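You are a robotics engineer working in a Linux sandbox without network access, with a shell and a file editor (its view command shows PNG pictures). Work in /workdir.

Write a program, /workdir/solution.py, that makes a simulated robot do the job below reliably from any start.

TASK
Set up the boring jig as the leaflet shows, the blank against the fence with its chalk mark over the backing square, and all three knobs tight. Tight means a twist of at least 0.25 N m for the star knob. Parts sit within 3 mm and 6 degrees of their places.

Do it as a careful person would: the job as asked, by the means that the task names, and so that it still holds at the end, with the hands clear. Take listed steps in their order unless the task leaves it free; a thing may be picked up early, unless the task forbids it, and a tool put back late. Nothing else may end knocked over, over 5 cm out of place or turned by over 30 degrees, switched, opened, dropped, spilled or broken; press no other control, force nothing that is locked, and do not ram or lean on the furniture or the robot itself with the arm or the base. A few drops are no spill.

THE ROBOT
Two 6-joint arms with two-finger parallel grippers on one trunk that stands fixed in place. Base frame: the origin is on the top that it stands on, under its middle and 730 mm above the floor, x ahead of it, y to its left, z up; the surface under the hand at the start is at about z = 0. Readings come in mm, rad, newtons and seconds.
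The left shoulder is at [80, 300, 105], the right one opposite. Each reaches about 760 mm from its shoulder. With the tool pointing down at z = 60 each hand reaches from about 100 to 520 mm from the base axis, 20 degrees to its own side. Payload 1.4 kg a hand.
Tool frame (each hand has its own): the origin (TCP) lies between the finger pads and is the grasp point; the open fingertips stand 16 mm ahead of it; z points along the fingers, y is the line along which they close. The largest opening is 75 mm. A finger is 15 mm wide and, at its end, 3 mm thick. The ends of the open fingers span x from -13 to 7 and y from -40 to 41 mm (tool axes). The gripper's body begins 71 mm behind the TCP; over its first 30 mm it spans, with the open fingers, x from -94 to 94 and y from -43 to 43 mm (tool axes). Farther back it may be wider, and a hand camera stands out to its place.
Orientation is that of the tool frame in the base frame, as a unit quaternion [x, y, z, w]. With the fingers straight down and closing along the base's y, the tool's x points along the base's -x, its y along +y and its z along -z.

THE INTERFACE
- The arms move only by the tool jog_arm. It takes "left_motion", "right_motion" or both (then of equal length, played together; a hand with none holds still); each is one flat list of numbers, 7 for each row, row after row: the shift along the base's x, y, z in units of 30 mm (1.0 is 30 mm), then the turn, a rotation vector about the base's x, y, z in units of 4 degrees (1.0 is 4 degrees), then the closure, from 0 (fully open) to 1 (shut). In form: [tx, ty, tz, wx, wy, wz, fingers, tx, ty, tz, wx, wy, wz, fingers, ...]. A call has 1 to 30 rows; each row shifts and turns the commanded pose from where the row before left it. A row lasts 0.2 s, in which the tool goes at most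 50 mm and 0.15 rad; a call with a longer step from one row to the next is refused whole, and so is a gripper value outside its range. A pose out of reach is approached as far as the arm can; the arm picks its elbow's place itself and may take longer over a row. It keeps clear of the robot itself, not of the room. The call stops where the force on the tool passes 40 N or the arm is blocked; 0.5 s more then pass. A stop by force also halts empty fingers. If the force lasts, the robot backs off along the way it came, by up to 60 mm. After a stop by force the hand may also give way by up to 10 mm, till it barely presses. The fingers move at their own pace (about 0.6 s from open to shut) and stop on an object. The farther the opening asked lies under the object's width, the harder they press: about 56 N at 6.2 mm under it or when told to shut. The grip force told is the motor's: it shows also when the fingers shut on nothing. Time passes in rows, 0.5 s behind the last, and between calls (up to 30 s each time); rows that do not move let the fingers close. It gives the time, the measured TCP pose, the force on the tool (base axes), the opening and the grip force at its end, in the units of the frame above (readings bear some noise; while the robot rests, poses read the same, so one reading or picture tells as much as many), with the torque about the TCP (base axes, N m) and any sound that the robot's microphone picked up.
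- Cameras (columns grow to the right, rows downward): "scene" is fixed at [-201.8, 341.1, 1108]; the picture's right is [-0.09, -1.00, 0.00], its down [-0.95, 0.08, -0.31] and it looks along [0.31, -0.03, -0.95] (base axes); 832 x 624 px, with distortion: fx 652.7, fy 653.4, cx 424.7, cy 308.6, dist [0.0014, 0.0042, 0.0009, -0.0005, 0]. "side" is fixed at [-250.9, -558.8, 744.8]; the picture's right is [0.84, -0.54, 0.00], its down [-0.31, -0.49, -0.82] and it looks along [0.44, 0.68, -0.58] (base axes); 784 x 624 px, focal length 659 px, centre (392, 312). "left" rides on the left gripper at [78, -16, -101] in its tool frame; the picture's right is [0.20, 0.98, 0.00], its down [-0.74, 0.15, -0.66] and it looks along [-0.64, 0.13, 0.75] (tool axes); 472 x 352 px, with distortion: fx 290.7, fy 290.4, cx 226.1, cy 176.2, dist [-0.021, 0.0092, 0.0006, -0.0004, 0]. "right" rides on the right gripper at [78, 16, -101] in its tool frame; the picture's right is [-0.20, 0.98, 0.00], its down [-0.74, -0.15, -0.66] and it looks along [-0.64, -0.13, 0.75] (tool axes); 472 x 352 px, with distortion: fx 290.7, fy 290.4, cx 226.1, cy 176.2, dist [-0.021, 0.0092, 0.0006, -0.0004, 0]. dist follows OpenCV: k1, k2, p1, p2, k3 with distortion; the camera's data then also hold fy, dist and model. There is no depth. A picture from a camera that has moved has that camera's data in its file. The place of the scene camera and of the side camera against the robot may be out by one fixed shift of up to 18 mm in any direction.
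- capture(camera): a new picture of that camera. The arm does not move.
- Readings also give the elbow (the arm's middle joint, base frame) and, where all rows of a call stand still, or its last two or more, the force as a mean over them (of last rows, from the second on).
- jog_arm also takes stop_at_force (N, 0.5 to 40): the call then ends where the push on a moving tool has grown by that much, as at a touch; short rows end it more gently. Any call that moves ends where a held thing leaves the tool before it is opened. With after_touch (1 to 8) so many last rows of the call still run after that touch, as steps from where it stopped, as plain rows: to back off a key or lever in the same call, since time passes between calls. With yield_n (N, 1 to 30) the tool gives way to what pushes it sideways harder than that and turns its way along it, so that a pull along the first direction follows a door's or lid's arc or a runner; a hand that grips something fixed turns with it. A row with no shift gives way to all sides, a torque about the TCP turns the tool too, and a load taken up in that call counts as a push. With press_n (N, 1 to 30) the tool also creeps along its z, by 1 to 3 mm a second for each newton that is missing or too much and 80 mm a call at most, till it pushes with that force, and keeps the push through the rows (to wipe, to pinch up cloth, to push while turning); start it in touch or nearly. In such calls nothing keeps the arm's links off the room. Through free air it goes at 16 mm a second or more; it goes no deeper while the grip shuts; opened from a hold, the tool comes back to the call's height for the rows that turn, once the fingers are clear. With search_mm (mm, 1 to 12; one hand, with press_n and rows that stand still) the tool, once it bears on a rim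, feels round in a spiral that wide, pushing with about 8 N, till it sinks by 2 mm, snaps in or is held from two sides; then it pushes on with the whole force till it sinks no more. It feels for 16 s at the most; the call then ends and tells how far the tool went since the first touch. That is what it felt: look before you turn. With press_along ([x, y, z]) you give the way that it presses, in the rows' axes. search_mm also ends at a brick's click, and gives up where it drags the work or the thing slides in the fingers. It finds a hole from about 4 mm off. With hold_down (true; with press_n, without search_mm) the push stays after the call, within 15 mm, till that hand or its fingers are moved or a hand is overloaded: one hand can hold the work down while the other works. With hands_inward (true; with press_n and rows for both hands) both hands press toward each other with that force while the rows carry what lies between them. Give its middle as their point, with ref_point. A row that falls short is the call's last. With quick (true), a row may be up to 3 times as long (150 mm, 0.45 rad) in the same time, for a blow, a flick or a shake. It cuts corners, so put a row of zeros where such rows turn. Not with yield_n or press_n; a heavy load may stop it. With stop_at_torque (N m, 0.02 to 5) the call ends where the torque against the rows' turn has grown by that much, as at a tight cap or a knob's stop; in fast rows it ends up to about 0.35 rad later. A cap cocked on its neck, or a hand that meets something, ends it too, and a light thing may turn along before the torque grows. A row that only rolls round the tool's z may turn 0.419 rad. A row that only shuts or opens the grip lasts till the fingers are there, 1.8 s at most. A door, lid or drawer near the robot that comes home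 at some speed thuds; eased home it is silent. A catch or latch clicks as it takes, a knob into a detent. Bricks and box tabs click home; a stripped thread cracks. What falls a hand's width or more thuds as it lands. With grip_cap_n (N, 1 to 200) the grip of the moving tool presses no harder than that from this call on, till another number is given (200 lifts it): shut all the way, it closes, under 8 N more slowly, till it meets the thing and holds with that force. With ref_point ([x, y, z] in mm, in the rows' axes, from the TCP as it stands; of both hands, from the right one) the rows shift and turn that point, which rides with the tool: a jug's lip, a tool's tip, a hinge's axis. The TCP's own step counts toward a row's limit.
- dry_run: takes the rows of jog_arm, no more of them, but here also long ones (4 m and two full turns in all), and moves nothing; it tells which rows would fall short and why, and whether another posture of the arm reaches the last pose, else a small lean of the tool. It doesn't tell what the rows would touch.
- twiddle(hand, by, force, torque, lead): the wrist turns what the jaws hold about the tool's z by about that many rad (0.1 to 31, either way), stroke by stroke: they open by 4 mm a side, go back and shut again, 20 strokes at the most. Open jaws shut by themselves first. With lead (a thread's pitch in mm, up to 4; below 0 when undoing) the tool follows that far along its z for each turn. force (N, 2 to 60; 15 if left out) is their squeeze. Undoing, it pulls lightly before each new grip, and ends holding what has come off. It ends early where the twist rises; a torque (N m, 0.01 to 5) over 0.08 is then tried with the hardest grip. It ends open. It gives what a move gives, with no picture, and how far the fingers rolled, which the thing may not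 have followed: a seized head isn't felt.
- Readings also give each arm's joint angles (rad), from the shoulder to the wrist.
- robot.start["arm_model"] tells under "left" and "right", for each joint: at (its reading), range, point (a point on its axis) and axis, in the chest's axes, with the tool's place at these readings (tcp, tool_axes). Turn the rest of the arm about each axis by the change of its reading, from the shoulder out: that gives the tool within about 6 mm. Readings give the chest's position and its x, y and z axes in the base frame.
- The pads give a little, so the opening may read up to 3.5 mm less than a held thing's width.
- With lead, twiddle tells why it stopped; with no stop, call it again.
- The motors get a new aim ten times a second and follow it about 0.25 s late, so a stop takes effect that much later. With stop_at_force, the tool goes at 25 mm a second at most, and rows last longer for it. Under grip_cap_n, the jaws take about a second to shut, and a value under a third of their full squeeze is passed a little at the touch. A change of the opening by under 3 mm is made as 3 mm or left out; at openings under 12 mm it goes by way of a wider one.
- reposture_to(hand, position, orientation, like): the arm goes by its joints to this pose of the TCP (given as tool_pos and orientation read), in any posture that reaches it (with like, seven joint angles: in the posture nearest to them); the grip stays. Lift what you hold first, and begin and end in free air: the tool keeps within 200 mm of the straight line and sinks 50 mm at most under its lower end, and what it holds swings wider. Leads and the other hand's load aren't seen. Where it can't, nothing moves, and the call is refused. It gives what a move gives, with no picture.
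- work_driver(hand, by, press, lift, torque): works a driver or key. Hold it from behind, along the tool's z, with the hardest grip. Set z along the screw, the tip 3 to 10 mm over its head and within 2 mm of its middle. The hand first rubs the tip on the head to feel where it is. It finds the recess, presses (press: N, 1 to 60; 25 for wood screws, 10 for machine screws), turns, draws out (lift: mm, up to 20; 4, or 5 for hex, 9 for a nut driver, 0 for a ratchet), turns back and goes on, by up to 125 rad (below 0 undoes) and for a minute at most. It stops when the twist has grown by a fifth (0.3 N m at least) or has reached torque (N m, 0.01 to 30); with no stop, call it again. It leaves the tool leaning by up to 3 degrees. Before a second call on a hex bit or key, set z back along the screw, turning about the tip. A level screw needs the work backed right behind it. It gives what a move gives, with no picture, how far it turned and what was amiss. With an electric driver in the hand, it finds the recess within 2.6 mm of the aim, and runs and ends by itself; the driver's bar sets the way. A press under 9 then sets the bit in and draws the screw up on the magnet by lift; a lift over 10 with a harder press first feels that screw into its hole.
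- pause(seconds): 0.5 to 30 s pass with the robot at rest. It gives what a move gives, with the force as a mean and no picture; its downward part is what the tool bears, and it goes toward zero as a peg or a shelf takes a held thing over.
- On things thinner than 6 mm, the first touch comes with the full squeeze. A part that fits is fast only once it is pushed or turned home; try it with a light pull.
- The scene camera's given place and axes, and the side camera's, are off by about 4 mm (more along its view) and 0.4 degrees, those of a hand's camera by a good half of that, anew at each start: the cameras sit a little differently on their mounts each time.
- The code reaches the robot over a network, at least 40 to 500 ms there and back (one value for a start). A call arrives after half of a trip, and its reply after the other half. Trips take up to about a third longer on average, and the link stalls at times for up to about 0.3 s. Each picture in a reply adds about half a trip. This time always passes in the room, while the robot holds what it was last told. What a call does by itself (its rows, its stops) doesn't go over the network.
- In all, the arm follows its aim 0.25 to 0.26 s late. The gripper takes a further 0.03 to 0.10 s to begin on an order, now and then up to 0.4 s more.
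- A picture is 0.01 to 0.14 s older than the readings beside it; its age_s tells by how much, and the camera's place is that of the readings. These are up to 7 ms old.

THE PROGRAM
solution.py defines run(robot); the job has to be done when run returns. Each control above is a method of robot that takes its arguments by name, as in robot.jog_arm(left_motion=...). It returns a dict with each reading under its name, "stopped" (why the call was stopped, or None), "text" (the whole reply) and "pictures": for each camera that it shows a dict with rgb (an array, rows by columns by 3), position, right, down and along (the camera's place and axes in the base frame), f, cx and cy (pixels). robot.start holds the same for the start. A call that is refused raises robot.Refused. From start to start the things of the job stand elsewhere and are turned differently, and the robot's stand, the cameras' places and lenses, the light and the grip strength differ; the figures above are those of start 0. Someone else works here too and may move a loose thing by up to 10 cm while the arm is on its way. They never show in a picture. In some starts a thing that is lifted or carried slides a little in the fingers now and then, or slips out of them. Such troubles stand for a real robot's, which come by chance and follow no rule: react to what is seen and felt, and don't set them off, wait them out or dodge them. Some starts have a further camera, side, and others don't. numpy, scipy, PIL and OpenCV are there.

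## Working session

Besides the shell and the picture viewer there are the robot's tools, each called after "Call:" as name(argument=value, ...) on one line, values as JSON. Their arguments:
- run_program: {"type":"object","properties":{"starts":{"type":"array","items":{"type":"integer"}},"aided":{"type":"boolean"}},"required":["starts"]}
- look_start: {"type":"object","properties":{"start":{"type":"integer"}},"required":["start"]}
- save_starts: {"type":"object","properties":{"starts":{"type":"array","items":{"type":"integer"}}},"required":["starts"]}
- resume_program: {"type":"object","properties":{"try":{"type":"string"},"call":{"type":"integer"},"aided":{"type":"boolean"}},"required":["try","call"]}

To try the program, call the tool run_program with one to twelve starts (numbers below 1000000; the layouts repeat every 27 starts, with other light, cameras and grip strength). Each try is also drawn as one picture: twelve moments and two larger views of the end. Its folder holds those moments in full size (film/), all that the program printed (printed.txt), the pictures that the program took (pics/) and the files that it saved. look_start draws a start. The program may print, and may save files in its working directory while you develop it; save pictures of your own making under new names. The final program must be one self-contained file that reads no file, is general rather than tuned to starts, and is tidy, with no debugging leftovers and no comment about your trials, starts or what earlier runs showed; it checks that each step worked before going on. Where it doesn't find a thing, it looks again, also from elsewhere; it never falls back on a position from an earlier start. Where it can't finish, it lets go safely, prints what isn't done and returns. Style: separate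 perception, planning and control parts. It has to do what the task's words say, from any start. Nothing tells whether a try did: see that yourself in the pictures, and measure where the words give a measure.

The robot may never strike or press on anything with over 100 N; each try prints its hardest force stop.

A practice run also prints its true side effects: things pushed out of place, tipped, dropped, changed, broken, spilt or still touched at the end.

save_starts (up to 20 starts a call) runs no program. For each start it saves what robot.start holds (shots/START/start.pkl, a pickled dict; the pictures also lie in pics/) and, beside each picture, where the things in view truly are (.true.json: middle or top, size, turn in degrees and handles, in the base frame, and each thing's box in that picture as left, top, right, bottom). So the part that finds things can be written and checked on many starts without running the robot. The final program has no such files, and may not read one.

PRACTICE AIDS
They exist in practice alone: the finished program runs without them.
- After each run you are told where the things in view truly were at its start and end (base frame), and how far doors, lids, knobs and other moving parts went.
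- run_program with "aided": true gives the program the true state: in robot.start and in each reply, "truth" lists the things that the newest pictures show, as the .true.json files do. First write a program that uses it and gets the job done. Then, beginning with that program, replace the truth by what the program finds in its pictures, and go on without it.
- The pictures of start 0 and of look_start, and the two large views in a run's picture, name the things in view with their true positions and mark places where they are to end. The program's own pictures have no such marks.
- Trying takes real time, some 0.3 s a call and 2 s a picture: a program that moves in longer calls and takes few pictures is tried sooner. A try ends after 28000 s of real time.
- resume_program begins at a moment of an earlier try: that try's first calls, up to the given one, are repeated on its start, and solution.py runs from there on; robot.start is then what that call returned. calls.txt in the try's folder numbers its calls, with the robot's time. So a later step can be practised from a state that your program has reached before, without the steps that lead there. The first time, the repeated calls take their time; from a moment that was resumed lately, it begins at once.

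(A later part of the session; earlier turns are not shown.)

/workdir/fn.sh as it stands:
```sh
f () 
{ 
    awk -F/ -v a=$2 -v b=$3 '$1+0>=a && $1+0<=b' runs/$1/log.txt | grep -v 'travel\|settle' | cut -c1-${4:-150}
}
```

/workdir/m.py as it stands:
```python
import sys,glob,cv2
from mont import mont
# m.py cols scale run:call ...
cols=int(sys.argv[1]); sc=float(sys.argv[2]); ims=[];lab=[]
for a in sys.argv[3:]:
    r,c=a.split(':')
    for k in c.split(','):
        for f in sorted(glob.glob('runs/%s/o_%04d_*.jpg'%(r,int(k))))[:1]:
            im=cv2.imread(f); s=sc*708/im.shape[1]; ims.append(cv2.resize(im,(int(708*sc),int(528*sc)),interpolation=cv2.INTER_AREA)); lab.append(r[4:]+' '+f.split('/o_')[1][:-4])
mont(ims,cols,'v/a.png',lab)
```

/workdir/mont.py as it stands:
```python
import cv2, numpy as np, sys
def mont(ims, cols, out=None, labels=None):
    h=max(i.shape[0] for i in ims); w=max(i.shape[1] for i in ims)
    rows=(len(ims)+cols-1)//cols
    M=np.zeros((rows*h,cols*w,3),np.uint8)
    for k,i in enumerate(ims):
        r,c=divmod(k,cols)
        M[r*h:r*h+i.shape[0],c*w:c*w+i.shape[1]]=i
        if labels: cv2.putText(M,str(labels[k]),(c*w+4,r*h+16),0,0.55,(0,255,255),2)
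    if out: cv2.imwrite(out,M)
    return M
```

```bash
cd /workdir; cp -r src src_023; . fn.sh; f 023_start109 50 100 170; echo; f 023_start121 60 110 170
```

```text
51/156   base 0.77 0.78 385 [-0.26  0.48 -0.19  0.1   0.18  0.45]
51/156   in hand 0.56 127 [-0.41 -0.27  0.05] [ 0.05  0.22 -0.03]
51/156   or slid 0.65 131 [-2.25 -0.03  2.54] [ 0.12 -1.48  0.15]
53/161     gauge [ 0.06 -0.96 -1.51] [1.4 2.1 2.7]
56/164   base 0.7 0.75 409 [-0.2   0.06  0.23  0.08  0.37  0.51]
59/172     peck (0, 0) [ 0.15  0.81 -1.02] [0.9 1.6 3.5]
63/179     peck (0, 0) [-0.63  0.42 -0.68] [5.6 6.5 4.3]
67/187     peck (0.9, 0) [-0.29  0.41 -0.74] [-0.2  1.3  2.7]
71/195     peck (-0.9, 0) [ 0.56 -0.07 -0.8 ] [-1.1 -1.5  0.8]
74/198   base 0.73 0.76 409 [-0.77  0.73 -0.06  0.08  0.31  0.59]
74/198   in hand 0.5 118 [-0.38  0.01  0.52] [ 0.04  0.35 -0.03]
74/198   or slid 0.65 122 [-2.59 -0.1   3.51] [ 0.19 -1.6   0.23]
76/204     gauge [ 0.58 -0.21 -3.07] [-1.2 -1.7  0. ]
79/207   base 0.75 0.78 388 [ 0.3  -1.03  0.14 -0.03  0.37  0.59]
82/214     peck (0, 0) [ 0.51  0.06 -2.49] [-1.  -0.6  1.1]
86/222     peck (0, 0.9) [ 0.9   0.24 -2.37] [2.8 3.1 3.8]
89/227     peck (0, -0.9) [-0.4   0.14 -2.14] [4.7 6.4 3.9]
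93/235     peck (1.7, 0) [-0.64 -0.77 -7.56] [ 0.1  2.3 -0.8]
94/237     lower [-0.05  0.23 -0.63] [ 0.  -0.2  1.2]
99/242   base 0.68 0.77 518 [ 0.02 -0.26  0.02  0.06  0.25  0.4 ]
99/242   seen backing square 0.52 136 [-0.66 -0.61  0.38] free 0.75 [-0.64 -0.19  0.42] [ 2.37  0.03 -0.07]
99/242 STEP fence

60/146     dry run right hand would fall short: row 8, 9 (row 8: the arm would meet the robot's body; short b
61/146     dry run right hand would fall short: row 4, 5, 6, 7, 8, 9 (row 4: the arm would meet the robot's b
62/146     dry run left hand would fall short: row 4, 5, 6, 7, 8, 9 (row 4: the arm would meet the other arm;
63/146     dry run left hand would fall short: row 4, 5, 6, 7, 8, 9 (row 4: the arm would meet the other arm;
64/146     dry run right hand would fall short: row 4, 5, 6, 7, 8, 9 (row 4: the arm would meet the robot's b
65/146     dry run right hand would fall short: row 7, 8, 9 (row 7: the arm would meet the robot's body; shor
66/146     dry run left hand would fall short: row 4, 5, 6, 7, 8, 9 (row 4: the arm would meet the other arm;
67/146     dry run left hand would fall short: row 4, 5, 6, 7, 8, 9 (row 4: the arm would meet the other arm;
68/146     dry run left hand would fall short: row 4, 5, 6, 7, 8, 9 (row 4: the arm would meet the other arm;
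69/146     dry run left hand would fall short: row 4, 5, 6, 7, 8, 9 (row 4: the arm would meet the other arm;
70/146     dry run right hand would fall short: row 8, 9 (row 8: the arm would meet the robot's body; short b
71/146     dry run every row is in reach
71/146  plan right -12 2.39 65 False 0.0 [103. -48.   6.]
73/169   examine backing square [1.23 0.72 0.9  1.23 0.71 0.9 ] [-1.24 -2.27 -0.31 -0.08  0.08  0.04]
76/176     creep [-0.47 -0.57 -0.37] [0.1 0.3 0.3]
77/178     gripped 49.0 50 59.0
80/183   in hand 0.64 150 [ 0.41 -0.1  -1.05] [ 0.17 -0.2  -0.1 ]
80/183   or slid 0.74 150 [ 0.67  0.11 -1.75] [ 0.04 -0.06 -0.12]
81/187     lower [ 0.34 -0.53  4.88] [0.1 1.  0.5]
82/190     lower [ 0.24  0.06 -0.52] [1.9 0.8 2.4]
88/199   examine backing square [0.58 0.63 0.35 0.57 0.62 0.35] [ 1.17 -0.26  0.69  0.01 -0.04 -0.18]
88/199  plan right 0 2.5 59 True 12.0 [-30.  10.  -6.]
90/204   examine backing square [0.41 0.56 0.28 0.41 0.56 0.28] [-0.46  1.75 -0.62  0.11  0.    0.21]
93/212     creep [-0.31 -0.18 -0.21] [-2.1 -2.2 -0.8]
94/214     gripped 49.0 50 58.8
97/219   base 0.82 0.84 382 [-0.72  0.69 -0.01  0.07  0.11  0.17]
97/219   in hand 0.65 123 [-0.35 -0.23  0.05] [ 0.   -0.47 -0.12]
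99/226     gauge [ 0.3   0.29 -1.65] [ 0.  -0.2  2.6]
102/229   base 0.81 0.83 367 [-0.13 -0.4   0.15  0.03  0.15  0.09]
105/238     peck (0, 0) [-0.32  0.43 -7.55] [-0.5  0.6 -0.4]
106/240     lower [ 0.31  0.31 -0.51] [-0.5 -0.3  1. ]
```

```bash
cd /workdir && . fn.sh; f 023_start109 100 125 170; echo; f 023_start121 111 135 170; ls runs/023_start109 | grep o_ | tail -14 | tr '\n' ' '; ls runs/023_start121 | grep o_ | tail -14 | tr '\n' ' '
```

```text
101/246   examine fence [0.91 0.68 0.74 0.9  0.67 0.74] [-1.38 -1.81 -2.14  0.02  0.13 -0.02]
101/246  plan right 16 0.21 55 True 40.0 [ 0.  53.4 15. ]
103/250   examine fence [0.7  0.58 0.87 0.54 0.74 0.89] [ 1.21 30.25 -0.7  -0.03 -0.06  0.15]
103/250   examine knob board [0.21 0.33 0.31 0.2  0.35 0.31] [ 21.37   5.41   0.85   0.02   0.03 -83.65]
103/250   examine star knob [0.43 0.38 0.43 0.2  0.21 0.37] [-0.31 -5.02 -1.46  0.74 -1.71 -3.94]
103/250 TROUBLE the fence has moved
105/254   examine fence [0.65 0.5  0.7  0.55 0.55 0.73] [ 0.82 -1.34 -0.03 -0.03  0.07 -0.14]
105/254   examine knob board [0.35 0.36 0.38 0.34 0.32 0.4 ] [-0.58 -0.22 -0.92  0.02  0.02 -0.89]
105/254   examine star knob [0.35 0.42 0.32 0.21 0.29 0.28] [-0.39 -0.69 -4.35 -0.37 -0.55 -0.52]
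105/254  plan right 16 0.2 55 True 40.0 [ 0.  53.4 15. ]
107/260   examine fence [0.72 0.5  0.83 0.42 0.58 0.86] [ 2.04 42.22  0.16  0.05 -0.07  0.17]
107/260   examine knob board [0.23 0.37 0.37 0.21 0.37 0.29] [ 0.98 -0.91 -2.6  -0.1   0.06  3.41]
107/260   examine star knob [0.44 0.4  0.43 0.31 0.33 0.37] [-0.07 -3.95 -1.57  0.46 -1.71 -4.27]
107/260 TROUBLE the fence has moved
110/274   examine fence [0.74 0.46 0.65 0.72 0.48 0.66] [ 2.16 11.36 -0.76  0.02 -0.06 -0.2 ]
110/274   examine knob board [0.44 0.52 0.51] [ 5.72  0.23  0.29 -0.01  0.   -0.06]
110/274   examine star knob [0.73 0.62 0.45 0.72 0.61 0.45] [-0.04  1.37 -2.08  4.05 -1.13  0.54]
110/274   examine star knob [0.45 0.84 0.6 ] [-1.54 -4.05 -0.06  9.82 -3.62  9.14]
110/274  plan right 16 0.2 55 True 40.0 [ 0.  53.4 15. ]
114/290   examine fence [0.56 0.33 0.72 0.25 0.36 0.76] [ 1.81 55.13  0.95  0.04  0.13  0.37]
114/290   examine knob board [0.22 0.28 0.3  0.07 0.34 0.15] [-0.22 -3.17 -0.96 -0.02 -0.01  2.44]
114/290   examine star knob [0.47 0.46 0.39 0.45 0.46 0.38] [-0.34  3.83 -3.37 -0.4  -0.43 -1.89]
114/290   examine star knob [0.38 0.38 0.39 0.33 0.31 0.4 ] [-0.08 -2.89 -1.3   2.18 -1.13 -5.45]
114/290 TROUBLE the fence has moved
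118/307   examine fence [0.49 0.38 0.53 0.35 0.27 0.5 ] [ 0.9  -2.45 -1.29  0.02 -0.02 -0.57]
118/307   examine knob board [0.63 0.49 0.54 0.47 0.4  0.48] [-0.46  3.24 -3.19 -0.06  0.06 -0.61]
118/307   examine star knob [0.41 0.66 0.51 0.47 0.52 0.46] [-1.   -1.27 -0.37 -1.45  3.37  0.71]
118/307   examine star knob [0.49 0.59 0.32 0.5  0.64 0.3 ] [-0.18  1.29 -3.86  0.87 -0.55 -0.4 ]
118/307  plan left 16 0.24 55 True 40.0 [ 0.  53.4 15. ]
120/317   examine fence [0.62 0.61 0.39 0.23 0.56 0.37] [ -3.27 -53.7    1.24  -0.09  -0.03  -0.07]
120/317   examine knob board [0. 0. 0.] [0. 0. 0. 0. 0. 0.]
120/317   examine star knob [0. 0. 0.] [0. 0. 0. 0. 0. 0.]
120/317   examine star knob [0. 0. 0.] [0. 0. 0. 0. 0. 0.]
120/317 TROUBLE the fence has moved
122/324   examine fence [1.29 0.75 0.7  1.18 0.78 0.69] [ -3.61 -49.33   0.86   0.    -0.02  -0.09]
122/324   examine knob board [0.08 0.71 0.15] [ 0.08 -0.09 -0.02  0.   -0.   -0.09]
122/324   examine star knob [0.37 0.68 0.64] [-4.16 -0.49 -0.11  2.89  3.66  6.39]
122/324  plan right 16 0.2 55 True 40.0 [ 0.  53.4 15. ]

111/246   base 0.72 0.8 507 [ 0.12 -0.12 -0.02  0.07  0.17  0.09]
111/246   seen backing square 0.6 136 [-0.68 -0.7   0.36] free 0.8 [-0.73 -0.35  0.83] [2.23 0.35 0.14]
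111/246 STEP fence
113/251   examine fence [1.1  0.69 0.8  1.08 0.84 0.83] [-5.31 18.82 -2.64 -0.02  0.02  0.06]
113/251   examine knob board [1.05 0.7  0.57 0.83 0.6  0.55] [18.95 10.25 -1.    0.1   0.03 89.9 ]
113/251   examine star knob [0.   0.   0.   0.   0.22 0.  ] [0. 0. 0. 0. 0. 0.]
113/251  plan right 16 0.23 55 True 40.0 [ 0.  53.4 15. ]
115/257   examine fence [0.64 0.55 0.81 0.43 0.61 0.81] [-8.26 33.53 -0.91  0.02  0.02 -0.01]
115/257   examine knob board [0.48 0.42 0.44 0.29 0.31 0.36] [-1.6   1.68 -1.56 -0.06  0.01  0.11]
115/257   examine star knob [0.57 0.49 0.45 0.43 0.42 0.39] [-1.31  0.94 -4.87 -0.15 -1.15 -1.5 ]
115/257 TROUBLE the fence has moved
117/263   examine fence [1.46 0.85 0.83 1.21 0.88 0.83] [-9.8  46.22  0.88  0.02  0.02  0.  ]
117/263   examine knob board [0.2  0.34 0.4  0.16 0.19 0.5 ] [-0.56  0.27  1.92 -0.03  0.01 -1.9 ]
117/263   examine star knob [0.87 0.64 0.52 0.87 0.65 0.52] [-0.65  1.36 -5.28  0.35 -0.46 -0.06]
117/263   examine star knob [0. 0. 0.] [0. 0. 0. 0. 0. 0.]
117/263  plan right 16 0.24 55 True 40.0 [ 0.  53.4 15. ]
119/270   examine fence [0.29 0.43 0.66 0.2  0.15 0.63] [-0.25 -0.26 -1.01 -0.02 -0.01 -0.18]
119/270   examine fence [0.29 0.43 0.66 0.25 0.16 0.61] [-0.25 -0.26 -1.01 -0.02 -0.01 -0.18]
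119/270 TROUBLE the fence is not under the hand
123/285   examine fence [0.67 0.51 0.5  0.48 0.52 0.36] [ 10.39 -47.82  -1.51   0.    -0.09  -0.62]
123/285   examine knob board [0.24 0.45 0.67] [-2.34  2.38 -0.02  0.01 -0.   -0.25]
123/285   examine star knob [0.73 0.61 0.47 0.72 0.59 0.47] [ 2.07 -0.01 -0.66  0.41  0.36  0.37]
123/285  plan right 16 0.4 55 True 40.0 [ 0.  53.4 15. ]
127/302   examine fence [0.57 0.48 0.77 0.36 0.54 0.77] [-7.97 34.31  0.64  0.    0.08  0.54]
127/302   examine knob board [0.49 0.41 0.46 0.28 0.32 0.33] [-1.21  1.76 -1.14 -0.01  0.03  0.05]
127/302   examine star knob [0.74 0.58 0.49 0.68 0.51 0.51] [-1.99  5.81 -2.11 -0.04 -0.54 -1.27]
127/302   examine star knob [0.6  0.51 0.46 0.21 0.28 0.29] [-1.17 -3.7  -3.03 -0.6   0.29  1.36]
127/302 TROUBLE the fence has moved
131/319   examine fence [0.95 0.56 0.66 0.88 0.57 0.67] [-11.58  53.12  -0.46   0.05  -0.07  -0.28]
131/319   examine knob board [0.16 0.28 0.33] [ 1.5  -5.71  0.37 -0.   -0.   -0.33]
131/319   examine star knob [0.84 0.6  0.54 0.75 0.54 0.54] [ 2.23 -2.21 -0.1  -0.2   0.19  1.05]
131/319   examine star knob [0. 0. 0.] [0. 0. 0. 0. 0. 0.]
131/319   examine washer [0. 0. 0.] [0. 0. 0. 0. 0. 0.]
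131/319  plan right 24 1.02 55 True 40.0 [ 0.  53.4 15. ]
135/337   examine fence [0.15 0.16 0.5  0.12 0.31 0.4 ] [-14.67  46.19   2.23  -0.08   0.04   2.67]
135/337   examine fence [0.12 0.31 0.4  0.18 0.18 0.39] [-1.02  3.16  0.05 -0.02 -0.    0.06]
135/337 TROUBLE the fence is not under the hand
o_0101_study.jpg o_0103_study.jpg o_0105_study.jpg o_0107_study.jpg o_0110_study.jpg o_0114_study.jpg o_0118_study.jpg o_0120_study.jpg o_0122_study.jpg o_0126_study.jpg o_0129_study.jpg o_0133_study.jpg o_0137_study.jpg o_0139_study.jpg o_0113_study.jpg o_0115_study.jpg o_0117_study.jpg o_0119_study.jpg o_0123_study.jpg o_0127_study.jpg o_0131_study.jpg o_0135_study.jpg o_0139_study.jpg o_0141_study.jpg o_0143_study.jpg o_0147_study.jpg o_0151_study.jpg o_0153_study.jpg 
```

```bash
cd /workdir && python3 m.py 3 0.7 023_start109:101,103,105 023_start121:113,115,117
```

```text
(no output)
```

View /workdir/v/a.png

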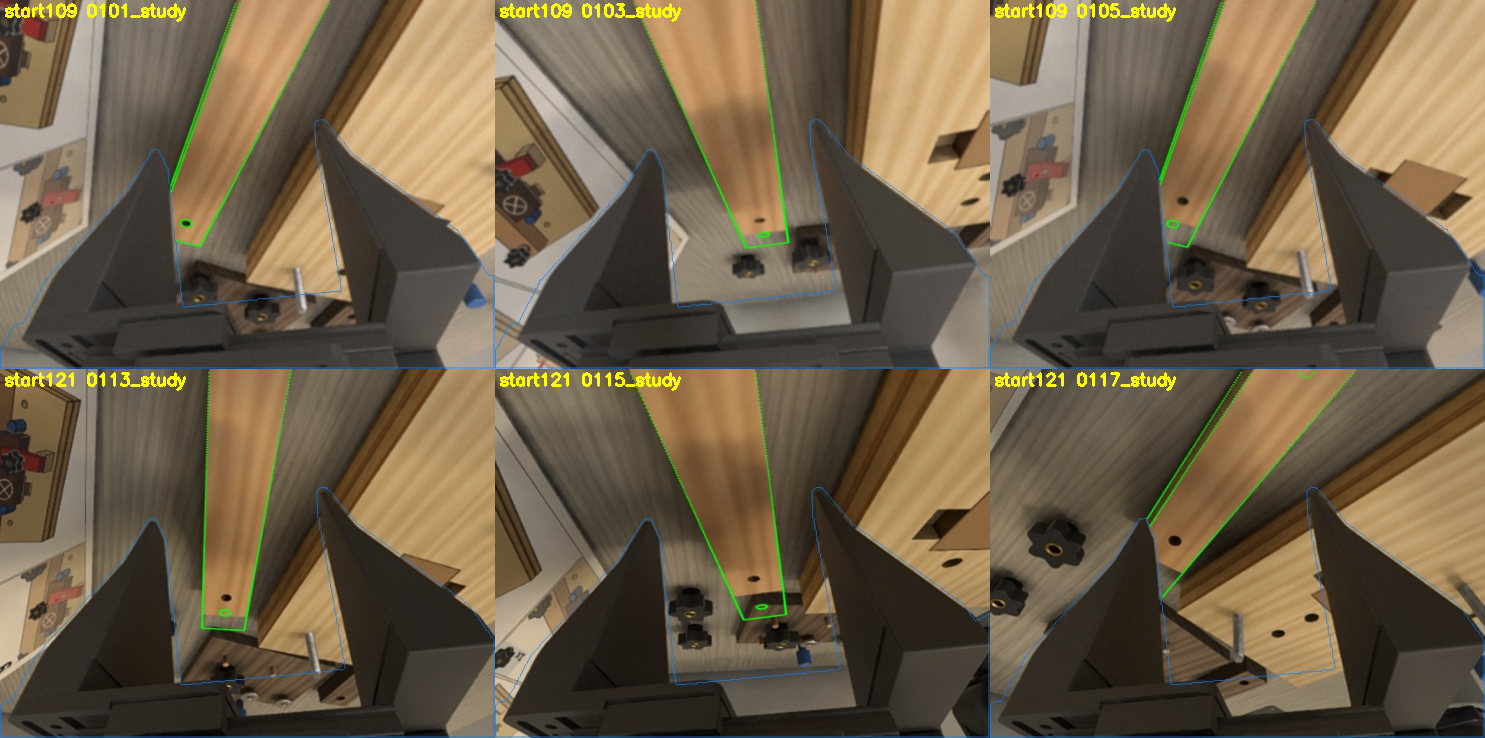

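```bash
cd /workdir && . fn.sh; grep -n "STEP\|TROUBLE" runs/023_start134/log.txt | cut -c1-80 | head; f 023_start134 105 215 150 | cut -c1-130
```

```text
32:23/66 STEP backing square
60:57/138 STEP fence
86:85/189 STEP left washer
165:178/356 TROUBLE the washer does not go into its place
192:204/402 STEP right washer
202:208/419 TROUBLE the washer is not under the hand
209:212/428 TROUBLE the washer is not where it was
265:259/549 TROUBLE no washer is to be seen
292:287/619 TROUBLE no washer is to be seen
319:315/688 TROUBLE no washer is to be seen
105/233   base 0.67 0.72 272 [-0.05 -0.07  0.5   0.31 -0.3  -0.16]
106/236     peck (0, 0) [ 0.79 -0.29 -2.72] [1.1 0.7 3.6]
107/238     lower [0.56 0.15 4.22] [-0.4 -1.2  3.9]
109/240   base 0.64 0.69 297 [ 0.11 -0.03 -0.38  0.34 -0.21 -0.12]
109/240   in hand 0.67 44 [0.18 0.23 0.16] [-0.04  0.27 -0.  ]
111/245     gauge [ 1.12 -0.08 -0.26] [-1.3 -1.8  3.9]
114/248   base 0.66 0.71 547 [-0.5   0.28  0.07  0.38 -0.25 -0.14]
117/255     peck (0, 0) [ 0.9  -0.1  -2.56] [ 1.1 -0.6  2.3]
118/257     lower [ 0.89 -0.33  4.37] [2.5 0.4 6.7]
120/259   base 0.65 0.7 301 [ 0.54 -0.58 -0.18  0.4  -0.19 -0.35]
120/259   in hand 0.59 46 [-0.03  0.06  0.01] [-0.03  0.16 -0.  ]
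122/264     gauge [-0.38 -0.3  -0.25] [-1.4 -1.1  2.7]
125/267   base 0.67 0.72 547 [-0.33  0.43  0.22  0.33 -0.28 -0.16]
127/272     peck (0, 0) [ 0.84  0.1  -2.26] [ 1.2 -0.1  4.2]
130/277     peck (1, 1) [ 0.41  0.57 -2.4 ] [ 1.7 -1.1  3.8]
134/284     peck (-1, -1) [ 0.34 -1.02 -0.55] [-0.3  0.5  4.4]
137/289     peck (1, -1) [ 1.04  0.62 -2.26] [ 1.5 -1.2  3.7]
140/294     peck (-1, 1) [ 0.49 -0.3  -2.34] [ 0.9 -0.5  4.1]
143/297   base 0.65 0.7 304 [ 0.07 -0.46 -0.26  0.39 -0.13 -0.27]
143/297   in hand 0.6 48 [-0.04  0.03  0.04] [ 0.    0.18 -0.  ]
145/302     gauge [-0.83  0.11 -0.2 ] [ 0.4 -0.7  4.7]
148/305   base 0.66 0.72 277 [ 0.31 -0.06  0.26  0.37 -0.37 -0.26]
151/312     peck (0, 0) [ 0.46  0.56 -2.35] [-0.1 -0.5  3.4]
155/319     peck (2.6, 0) [-0.02  0.09 -0.68] [-0.7 -0.1  4.4]
159/326     peck (-2.6, 0) [ 0.38 -0.11 -0.63] [-0.6 -1.1  4. ]
162/331     peck (0, 1.7) [ 0.59  0.3  -0.59] [ 0.3 -1.8  3.9]
165/336     peck (0, -1.7) [ 1.8   0.19 -2.48] [1.6 0.8 3.6]
167/339 FREE HAND 22.4 Trouble('the washer does not go into its place')
168/340     pull [0.12 0.15 4.79] [-2.  -0.5 -1.9] -0.04 22.4
171/345   in hand 0.64 50 [ 0.04  0.02 -0.11] [ 0.02 -0.25  0.  ]
172/347     lower [-1.98  1.38  9.77] [ 1.6 -0.6  1.9]
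173/349     lower [-1.6   1.35  9.46] [-0.1 -0.8  4.2]
174/352     lower [-1.8   1.68  9.44] [0.1 0.1 4.8]
178/356 TROUBLE the washer does not go into its place
180/360   examine washer [0.67 0.44 0.59 0.51 0.37 0.54] [ 3.47  2.45  0.05  0.03 -0.02  0.  ]
180/360   examine knob board [0.81 0.59 0.53 0.65 0.48 0.52] [ 0.89 -0.63  4.1   0.06  0.01 -0.74]
180/360   examine washer [0.38 0.28 0.51 0.33 0.24 0.52] [  2.24  11.56 -17.5   -0.02   0.02  -0.  ]
180/360  plan left 0 3.78 33 True 7.0 [-115.    53.4   34.5]
182/366   examine washer [0.72 0.48 0.58 0.7  0.47 0.57] [ 0.85 -0.64  0.02 -0.01 -0.03 -0.  ]
182/366   examine knob board [0.75 0.53 0.55 0.74 0.52 0.55] [ 0.09 -0.09 -0.64  0.07 -0.02  0.37]
182/366   examine washer [0.3  0.22 0.53 0.3  0.21 0.55] [-0.39  4.85 -9.49 -0.02  0.02 -0.  ]
185/372     creep [ 0.04 -0.48 -1.12] [-0.5 -1.   0.1]
186/373     gripped 21.8 24 52.0
189/378   base 0.68 0.7 314 [-0.14  0.14  0.41  0.45 -0.04 -0.25]
189/378   in hand 0.46 50 [-0.7   0.61 -0.52] [ 0.04 -0.14  0.  ]
189/378   or slid 0.66 50 [-0.29  0.53 -0.81] [-0.05 -2.9   0.  ]
191/384     gauge [ 1.04 -0.57 -5.23] [1.5 0.9 2.1]
192/386     gauge [ 0.93  0.35 -5.16] [-1.2 -0.6  2.9]
195/389   base 0.69 0.7 285 [-0.33  1.22  0.73  0.02  0.05 -0.24]
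198/396     peck (0, 0) [ 0.02 -0.06 -4.08] [ 2.9 -0.2  3.1]
199/398     lower [-0.07  0.07  2.68] [-0.7 -0.9  3.5]
204/402   base 0.65 0.64 414 [ 0.06 -0.49 -0.47  0.19 -0.04 -0.02]
204/402   seen washer 0.63 72 [ 0.2   0.25 -0.13] free 0.65 [ 0.15  0.31 -0.04] [0.43 0.49 0.  ]
204/402 STEP right washer
206/408   examine washer [0.43 0.31 0.53 0.41 0.28 0.55] [-3.47  8.82 -9.49 -0.02  0.01 -0.  ]
206/408   examine knob board [0.8  0.6  0.51 0.79 0.6  0.51] [-1.39 -0.27  0.86  0.06 -0.01  0.07]
206/408   examine star knob [0.19 0.5  0.14 0.18 0.49 0.14] [ 1.87  0.87  1.4   1.85 -1.    0.17]
206/408   examine star knob [0.83 0.75 0.43 0.83 0.74 0.43] [-0.4   0.92 -0.48 -0.16 -0.04 -0.68]
206/408  plan left 0 3.83 33 True 7.0 [115.   53.4  34.5]
208/419   examine washer [0.34 0.28 0.48 0.27 0.21 0.49] [-5.65  0.36  0.   -0.    0.   -0.  ]
208/419   examine washer [0.34 0.28 0.48 0.27 0.21 0.49] [-5.65  0.36  0.   -0.    0.   -0.  ]
208/419 TROUBLE the washer is not under the hand
210/424   examine washer [0.31 0.26 0.47 0.3  0.25 0.47] [-1.04  1.1   0.01 -0.   -0.    0.  ]
210/424   examine washer [0.31 0.26 0.47 0.3  0.25 0.47] [-1.04  1.1   0.01 -0.   -0.    0.  ]
212/428   examine washer [0.32 0.27 0.46 0.39 0.32 0.47] [-3.97  1.28 -0.    0.01  0.01  0.  ]
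212/428   examine washer [0.32 0.27 0.46 0.39 0.32 0.47] [-3.97  1.28 -0.    0.01  0.01  0.  ]
212/428 TROUBLE the washer is not where it was
214/433   search ['washer']
215/433   search ['washer']
```

```bash
cd /workdir && . fn.sh; f 023_start134 85 104 150 | cut -c1-130; python3 m.py 3 0.7 023_start134:87,89,96,105,180,182,189,206,208
```

```text
85/189   base 0.68 0.7 475 [ 0.03 -0.49  0.02  0.01 -0.09 -0.59]
85/189   seen fence 0.77 315 [-0.4   0.11 -0.36] free 0.78 [-0.49  0.18 -0.62] [0.22 0.17 0.02]
85/189 STEP left washer
87/194   examine washer [0.64 0.46 0.53 0.51 0.4  0.49] [ 1.11  3.88  0.04  0.02 -0.02 -0.  ]
87/194   examine knob board [0.77 0.55 0.53 0.76 0.55 0.53] [-0.65  0.04  5.08  0.03 -0.08 -0.51]
87/194   examine star knob [0.16 0.58 0.19 0.07 0.12 0.21] [ 2.08  3.25  1.01  6.45 -8.51 -2.21]
87/194   examine star knob [0.84 0.65 0.5  0.4  0.33 0.47] [ 1.63  3.87  2.62  1.46 -0.79  0.27]
87/194   examine washer [0.71 0.48 0.57 0.58 0.41 0.55] [0.28 3.78 0.07 0.05 0.02 0.  ]
87/194  plan left 0 2.07 39 True 7.0 [-115.    53.4   34.5]
89/204   examine washer [0.58 0.43 0.52 0.35 0.26 0.52] [ 2.08 -3.27  0.01 -0.03 -0.01 -0.  ]
89/204   examine knob board [0.43 0.37 0.45 0.26 0.23 0.43] [ 0.44  0.26  3.88 -0.04  0.   -0.68]
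89/204   examine star knob [0.51 0.6  0.47 0.51 0.61 0.47] [ 1.59  0.01  2.38 -0.15  1.11 -1.4 ]
89/204   examine star knob [0.83 0.68 0.47 0.83 0.68 0.47] [ 1.65 -2.23 -0.18 -0.43 -0.1   0.37]
89/204   examine washer [0.61 0.49 0.48 0.61 0.49 0.48] [ 2.3  -0.32  0.11 -0.04 -0.02 -0.  ]
92/214     creep [-1.25  0.61 -1.48] [4.3 3.2 1. ]
93/215     creep [-1.06 -0.06 -1.29] [5.8 3.6 0.8]
94/216     creep [0.59 0.9  1.22] [1.4 0.2 1. ]
96/218     gripped 22.4 24 52.0
99/222   base 0.67 0.7 309 [ 0.31  0.26 -0.49  0.38 -0.04 -0.22]
99/222   in hand 0.47 50 [-1.26  0.51 -0.66] [-0.02 -0.05 -0.  ]
99/222   or slid 0.59 49 [-2.13  0.72  0.13] [ 0.1   0.34 -0.  ]
101/228     gauge [ 0.58 -0.12 -4.49] [ 0.1 -0.7  0.9]
102/230     gauge [ 0.89  0.16 -4.79] [-1.6 -0.7  4.6]
```

View /workdir/v/a.png

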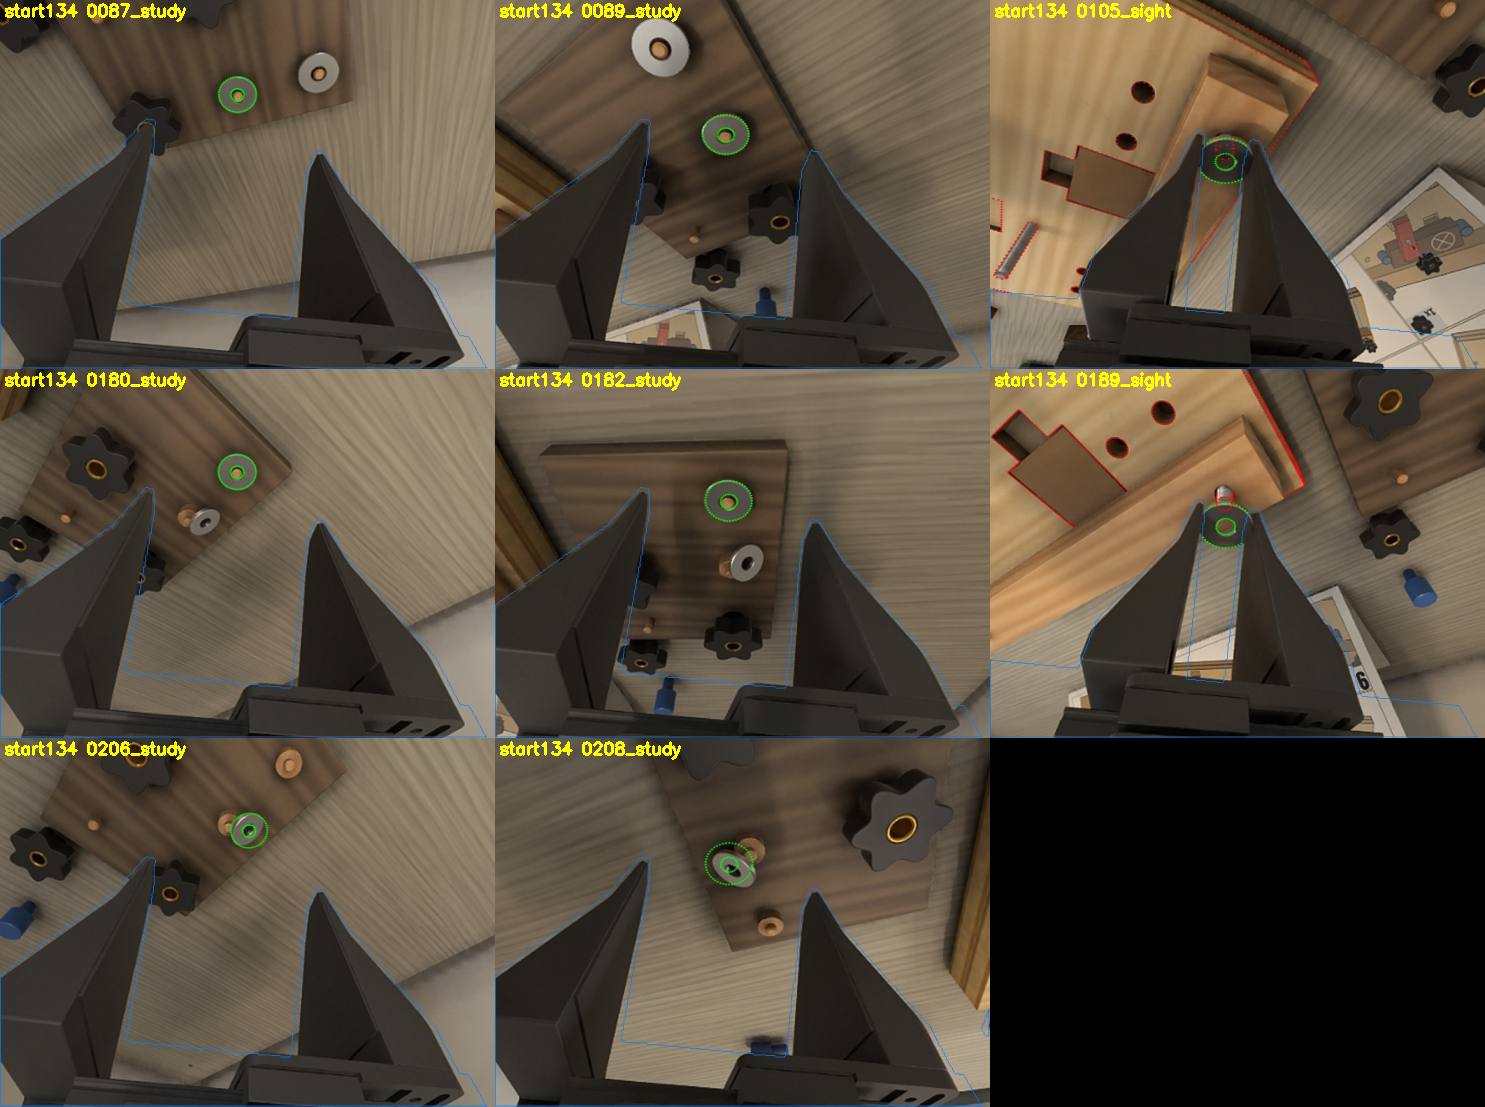

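```bash
cd /workdir && for r in 111 120 132 134 114 113; do echo "== $r"; grep "calibrate" runs/023_start$r/log.txt | awk '$3>=8' | tail -1 | cut -c1-200;  awk '/STEP/{printf "\n%s %s %s:", $1,$3,$4} /gauge/{gsub(/[\[\]]/," "); printf " g%.1f",$5} /peck/{printf " p"} /TROUBLE/{printf " T"} /plan/{printf " <%s>", $3}' runs/023_start$r/log.txt | cut -c1-140; echo; done
```

```text
== 111
18/55 calibrate 8 25.72 [ 0.21 -0.18  0.23  2.   -0.15 -1.54] [ 5.92 -0.05  9.24  6.88] [ 0.13 -0.12  0.04] [-0.73  0.17 -0.86  2.64 -3.39 -1.9 ]

21/63 backing square: <left> g-1.8 p
46/132 fence : <left> p
71/188 left washer: <left> g-0.7 p
97/248 right washer: <left> g-0.8 p
124/310 left star: <left> <left> g-1.9 p
223/592 right star: <left> <left> g-1.5 p
323/870 left stop: <left> g-3.4 g-3.5 p
352/932 right stop: <left> g-2.9 p
379/988 heel block: <left> g-0.8 p
404/1038 blank : <left> p
443/1120 clamp bar: <left> g-0.7 p
470/1180 clamp star: <left> g-1.7 p

== 120
19/61 calibrate 9 11.24 [-0.1  -0.31  0.15 -0.74  1.45  1.7 ] [ 3.04 -1.87  5.84  7.54] [ 0.03  0.06 -0.04] [-0.95 -0.05 -2.55  0.94 -0.45 -1.49]

25/76 backing square: <left> g-1.6 p
50/167 fence : <left> p
74/226 left washer: <left> g-2.2 p
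97/282 right washer: <left> g-2.0 p
122/346 left star: <left> g-1.3 p
207/602 right star: <left> g-0.9 p
288/846 left stop: <left> g-1.0 p g-1.0 p g-0.8 p g-0.7 p T T <left> g-2.1 p
388/1078 right stop: <left> g-2.0 p
420/1166 heel block: <left> g-1.5 p
445/1218 blank : <left> p
483/1310 clamp bar: <left> g-0.2 p
511/1379 clamp star: <left> g-1.6 p

== 132
19/59 calibrate 9 9.97 [ 0.03 -0.11 -0.56 -1.03 -0.63  2.58] [3.88 0.03 4.47 7.59] [ 0.14  0.02 -0.06] [-0.97  0.12 -0.54  2.4   3.24 -1.09]

22/67 backing square: <left> g-1.5 p
49/139 fence : <left> p
76/197 left washer: <left> g-0.8 p
101/250 right washer: <left> g-2.3 p
130/317 left star: <left> g-1.4 p
214/552 right star: <left> g-2.2 p
300/795 left stop: <left> g-2.4 p
328/853 right stop: <left> g-3.0 g-3.2 p
357/917 heel block: <left> g-1.5 p
384/973 blank : <left> p
424/1058 clamp bar: <left> g-0.4 p
453/1118 clamp star: <left> <left> g-1.1 p

== 134
19/53 calibrate 9 25.04 [ 0.31 -0.95  0.36 -1.4  -0.27 -1.41] [-0.47 -0.26  5.37  6.39] [-0.02  0.09  0.03] [-0.97  0.16 -0.18 -4.14 -0.37  0.36]

23/66 backing square: <left> g-2.1 p p p
57/138 fence : <left> p
85/189 left washer: <left> g-4.5 g-4.8 p g-0.3 p g-0.2 p p p p p g-0.2 p p p p p T <left> g-5.2 g-5.2 p
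204/402 right washer: <left> T T T T T T T

== 114
44/154 calibrate 9 22.71 [-0.52  0.21 -0.26 -1.03  1.53  0.3 ] [3.28 1.   4.73 8.53] [-0.08 -0.1   0.  ] [-0.7   0.21 -1.87 -5.73  5.18 -0.89]

24/67 backing square: <right> <left> g-1.3 p
91/247 fence : <left> p
121/302 left washer: <left> g2.0 p
146/352 right washer: <left> g0.1 p
172/414 left star: <left> g-1.2 p
258/670 right star: <left> g-1.8 p
341/917 left stop: <left> g-1.3 p
380/978 right stop: <left> g-2.0 p
410/1040 heel block: <left> g-1.4 p
438/1087 blank : <left> p
484/1176 clamp bar: <left> g1.9 p
515/1235 clamp star: <left> <left> g-1.1 p

== 113
42/135 calibrate 8 54.97 [-0.31  1.18 -1.3  -1.04  0.26 -1.82] [3.63 4.69 8.04 7.11] [-0.06 -0.12 -0.05] [ -0.47   0.7    0.68 -26.62   0.9    0.24]

24/74 backing square: <right> T <right> g-2.4 p p p p
135/262 fence : <right> p p p p p p p p p p p p p p p p p T <left> T <left> T <left> p
280/589 left washer: <left> g-1.3 p
305/638 right washer: <left> g-0.1 p
327/691 left star: <left> g-2.0 p
408/921 right star: <left> <right> g-3.2 g-3.4 p
516/1210 left stop: <left> <right> g0.3 p
564/1343 right stop: <right> g-2.5 p
593/1401 heel block: <right> g7.4 p p p p g-0.6 p p p
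644/1508 blank : <right> p p p p p p p p p p
756/1729 clamp bar: <right> g-1.4 p
782/1785 clamp star: <left> g-1.4 p
```

```bash
cd /workdir && . fn.sh; f 023_start113 0 82 190 | grep -v "dry run" | cut -c1-175
```

```text
0/0 leaflet 0.84 0.72 [531.91  19.47 137.39  47.   -46.25 -80.13]
19/56 mount 0.84 [ 1.15 -0.38 -0.69 -0.16 -0.06  0.16]
19/56   calibration view 0 0.76 458 [219.63 -21.36  25.97  -2.09  -4.58 -86.9 ]
19/56 calibrate 1 2.17 [ 0.17  1.    0.27  3.14  0.64 -3.01] [0.06 0.   5.96 6.  ] [0.01 0.1  0.06] [-0.56  0.54 -0.9   2.15 -0.89  2.41]
19/56   calibration view 1 0.71 440 [216.8   -4.22  39.95   0.11  -0.05 -90.33]
19/56 calibrate 2 3.16 [ 0.27  0.19  1.09  3.19  0.62 -2.78] [-0.1   0.93  6.9   6.09] [0.01 0.02 0.08] [-2.1  -1.57 -1.55  2.99 -1.04  0.39]
19/56   calibration view 2 0.7 541 [212.2   -0.99  38.5   -0.06   0.31 -90.04]
19/56 calibrate 3 4.26 [ 0.06 -0.12  0.97  3.67  0.7  -3.05] [1.55 0.77 5.84 6.12] [ 0.1  -0.09  0.09] [-1.89 -1.82 -0.55  2.96 -1.66 -0.92]
19/56   calibration view 3 0.38 412 [221.54   0.4   38.46  -1.21   0.9  -90.87]
19/56   calibration view 4 0.34 666 [215.79  25.02  37.41   0.09   0.65 -90.06]
19/56   calibration view 5 0.78 505 [215.22   2.35  36.51   0.15   0.24 -90.3 ]
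19/56 calibrate 4 6.93 [-0.29 -0.07  0.23  4.28  0.64 -3.42] [3.52 1.81 6.62 6.31] [0.18 0.   0.08] [-0.59 -0.89 -0.98  2.48 -2.23 -3.86]
19/56   calibration view 6 0.77 429 [216.22   2.5   37.89   0.22  -0.04 -90.15]
19/56 calibrate 5 10.17 [ 0.21  0.22 -0.86  5.01  0.6  -2.91] [1.99 3.23 6.41 8.08] [0.07 0.02 0.06] [-0.84  0.05 -1.66  2.78 -1.71 -7.79]
19/56   calibration view 7 0.67 705 [212.77  -0.06  38.    -0.2    0.16 -90.29]
19/56 calibrate 6 11.77 [ 0.    0.24 -0.8   4.91  0.62 -3.13] [1.87 3.16 6.22 8.21] [0.11 0.04 0.07] [-0.75 -0.04 -1.89  2.52 -1.82 -7.68]
19/56   calibration view 8 0.72 725 [214.34   1.13  37.83   0.33   0.15 -89.83]
19/56 calibrate 7 15.5 [ 0.2   0.06 -0.71  5.04  0.59 -2.95] [2.57 1.7  6.36 8.61] [0.07 0.03 0.06] [-0.72  0.04 -1.8   2.87 -1.88 -8.21]
19/56   calibration view 3 0.73 403 [213.61   0.68  38.1   -0.03   0.06 -89.99]
19/56 calibrate 8 16.85 [ 0.24  0.05 -0.68  5.    0.59 -2.93] [2.67 2.09 6.3  8.01] [0.08 0.05 0.06] [-0.68  0.05 -1.42  2.9  -1.85 -7.73]
19/56   calibration view 4 0.84 540 [212.47   0.36  37.87  -0.03   0.2  -90.21]
19/56 calibrate 9 18.25 [ 0.32 -0.01 -0.39  4.78  0.62 -2.85] [3.35 2.14 6.05 9.52] [0.1  0.05 0.06] [-0.68 -0.   -1.29  3.01 -1.85 -6.68]
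24/74 survey [('base', 212, 0, 38, 1.0), ('aflet', 523, 24, 137, 1.0), ('board', 260, 266, 7, 1.15), ('fence', 353, -21, 14, 1.29), ('blank', 207, -303, 10, 1.26), ('older', 1
24/74 STEP backing square
42/135 mount 0.83 [-2.19 -3.11  2.39 -0.02 -0.1   0.14]
42/135   calibration view 0 0.66 506 [231.21 -10.2   37.87  -1.35   0.06 -91.46]
42/135 calibrate 1 1.67 [ 3.15 -0.96  0.72 -0.84  0.25  1.83] [0.03 0.01 6.01 6.  ] [ 0.07 -0.06  0.03] [ 0.58  1.21  0.53 -3.93  0.19 -1.52]
42/135   calibration view 1 0.63 557 [207.22   0.54  38.39  -0.5    1.26 -90.22]
42/135 calibrate 2 5.09 [ 2.04 -0.66  0.62 -0.56  0.57  0.63] [2.23 1.55 5.92 6.25] [-0.21 -0.58 -0.02] [ 0.09  2.66  0.38 -8.42  3.14 -1.23]
42/135   calibration view 2 0.67 611 [218.35   0.48  34.84  -0.75  -0.68 -89.97]
42/135 calibrate 3 9.88 [ 0.09  0.5  -0.53 -0.98  0.49 -1.22] [5.75 0.11 6.7  6.27] [-0.17 -0.08 -0.03] [ -0.62   0.18   0.26 -23.57   3.31  -0.07]
42/135   calibration view 3 0.65 518 [214.83   2.24  36.     0.74   0.49 -90.65]
42/135 calibrate 4 17.8 [-0.3   1.57 -1.37 -1.36  0.32 -1.69] [ 2.1   1.44 10.51  6.45] [ 0.   -0.02 -0.05] [ -0.39   0.44  -0.04 -27.65  -0.48   1.5 ]
42/135   calibration view 4 0.24 500 [224.39  -3.13  39.43  -0.12  -0.31 -91.75]
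42/135   calibration view 5 0.61 583 [213.41  -0.36  39.18  -0.14  -0.1  -90.62]
42/135 calibrate 5 21.32 [-0.22  1.53 -1.51 -1.13  0.27 -1.69] [ 1.16  1.32 10.3   6.77] [-0.1  -0.09 -0.05] [ -0.31   0.49  -0.23 -26.87  -0.54   0.49]
42/135   calibration view 6 0.67 596 [212.24  -0.15  40.23  -0.31   0.54 -90.53]
42/135 calibrate 6 32.84 [-0.2   1.24 -1.49 -0.88  0.29 -1.78] [2.35 3.5  9.08 5.85] [-0.12 -0.16 -0.05] [ -0.23   0.68   0.52 -26.04   0.47  -0.19]
42/135   calibration view 7 0.69 413 [214.75  -1.98  38.84  -0.42   0.22 -90.28]
42/135 calibrate 7 47.17 [-0.23  1.2  -1.26 -1.14  0.21 -1.82] [1.55 3.9  7.87 7.43] [-0.04 -0.16 -0.05] [ -0.43   0.6    0.38 -26.23   0.38   0.33]
42/135   calibration view 8 0.71 605 [212.61   0.84  38.42  -0.15   0.59 -89.65]
42/135 calibrate 8 54.97 [-0.31  1.18 -1.3  -1.04  0.26 -1.82] [3.63 4.69 8.04 7.11] [-0.06 -0.12 -0.05] [ -0.47   0.7    0.68 -26.62   0.9    0.24]
42/135   calibration view 4 0.22 516 [228.94  -1.61  37.44  -0.32   0.14 -91.01]
44/145   examine backing square [0.83 0.48 0.88 0.6  0.35 0.74] [-0.84  5.27  0.68  0.05 -0.02  0.62]
```

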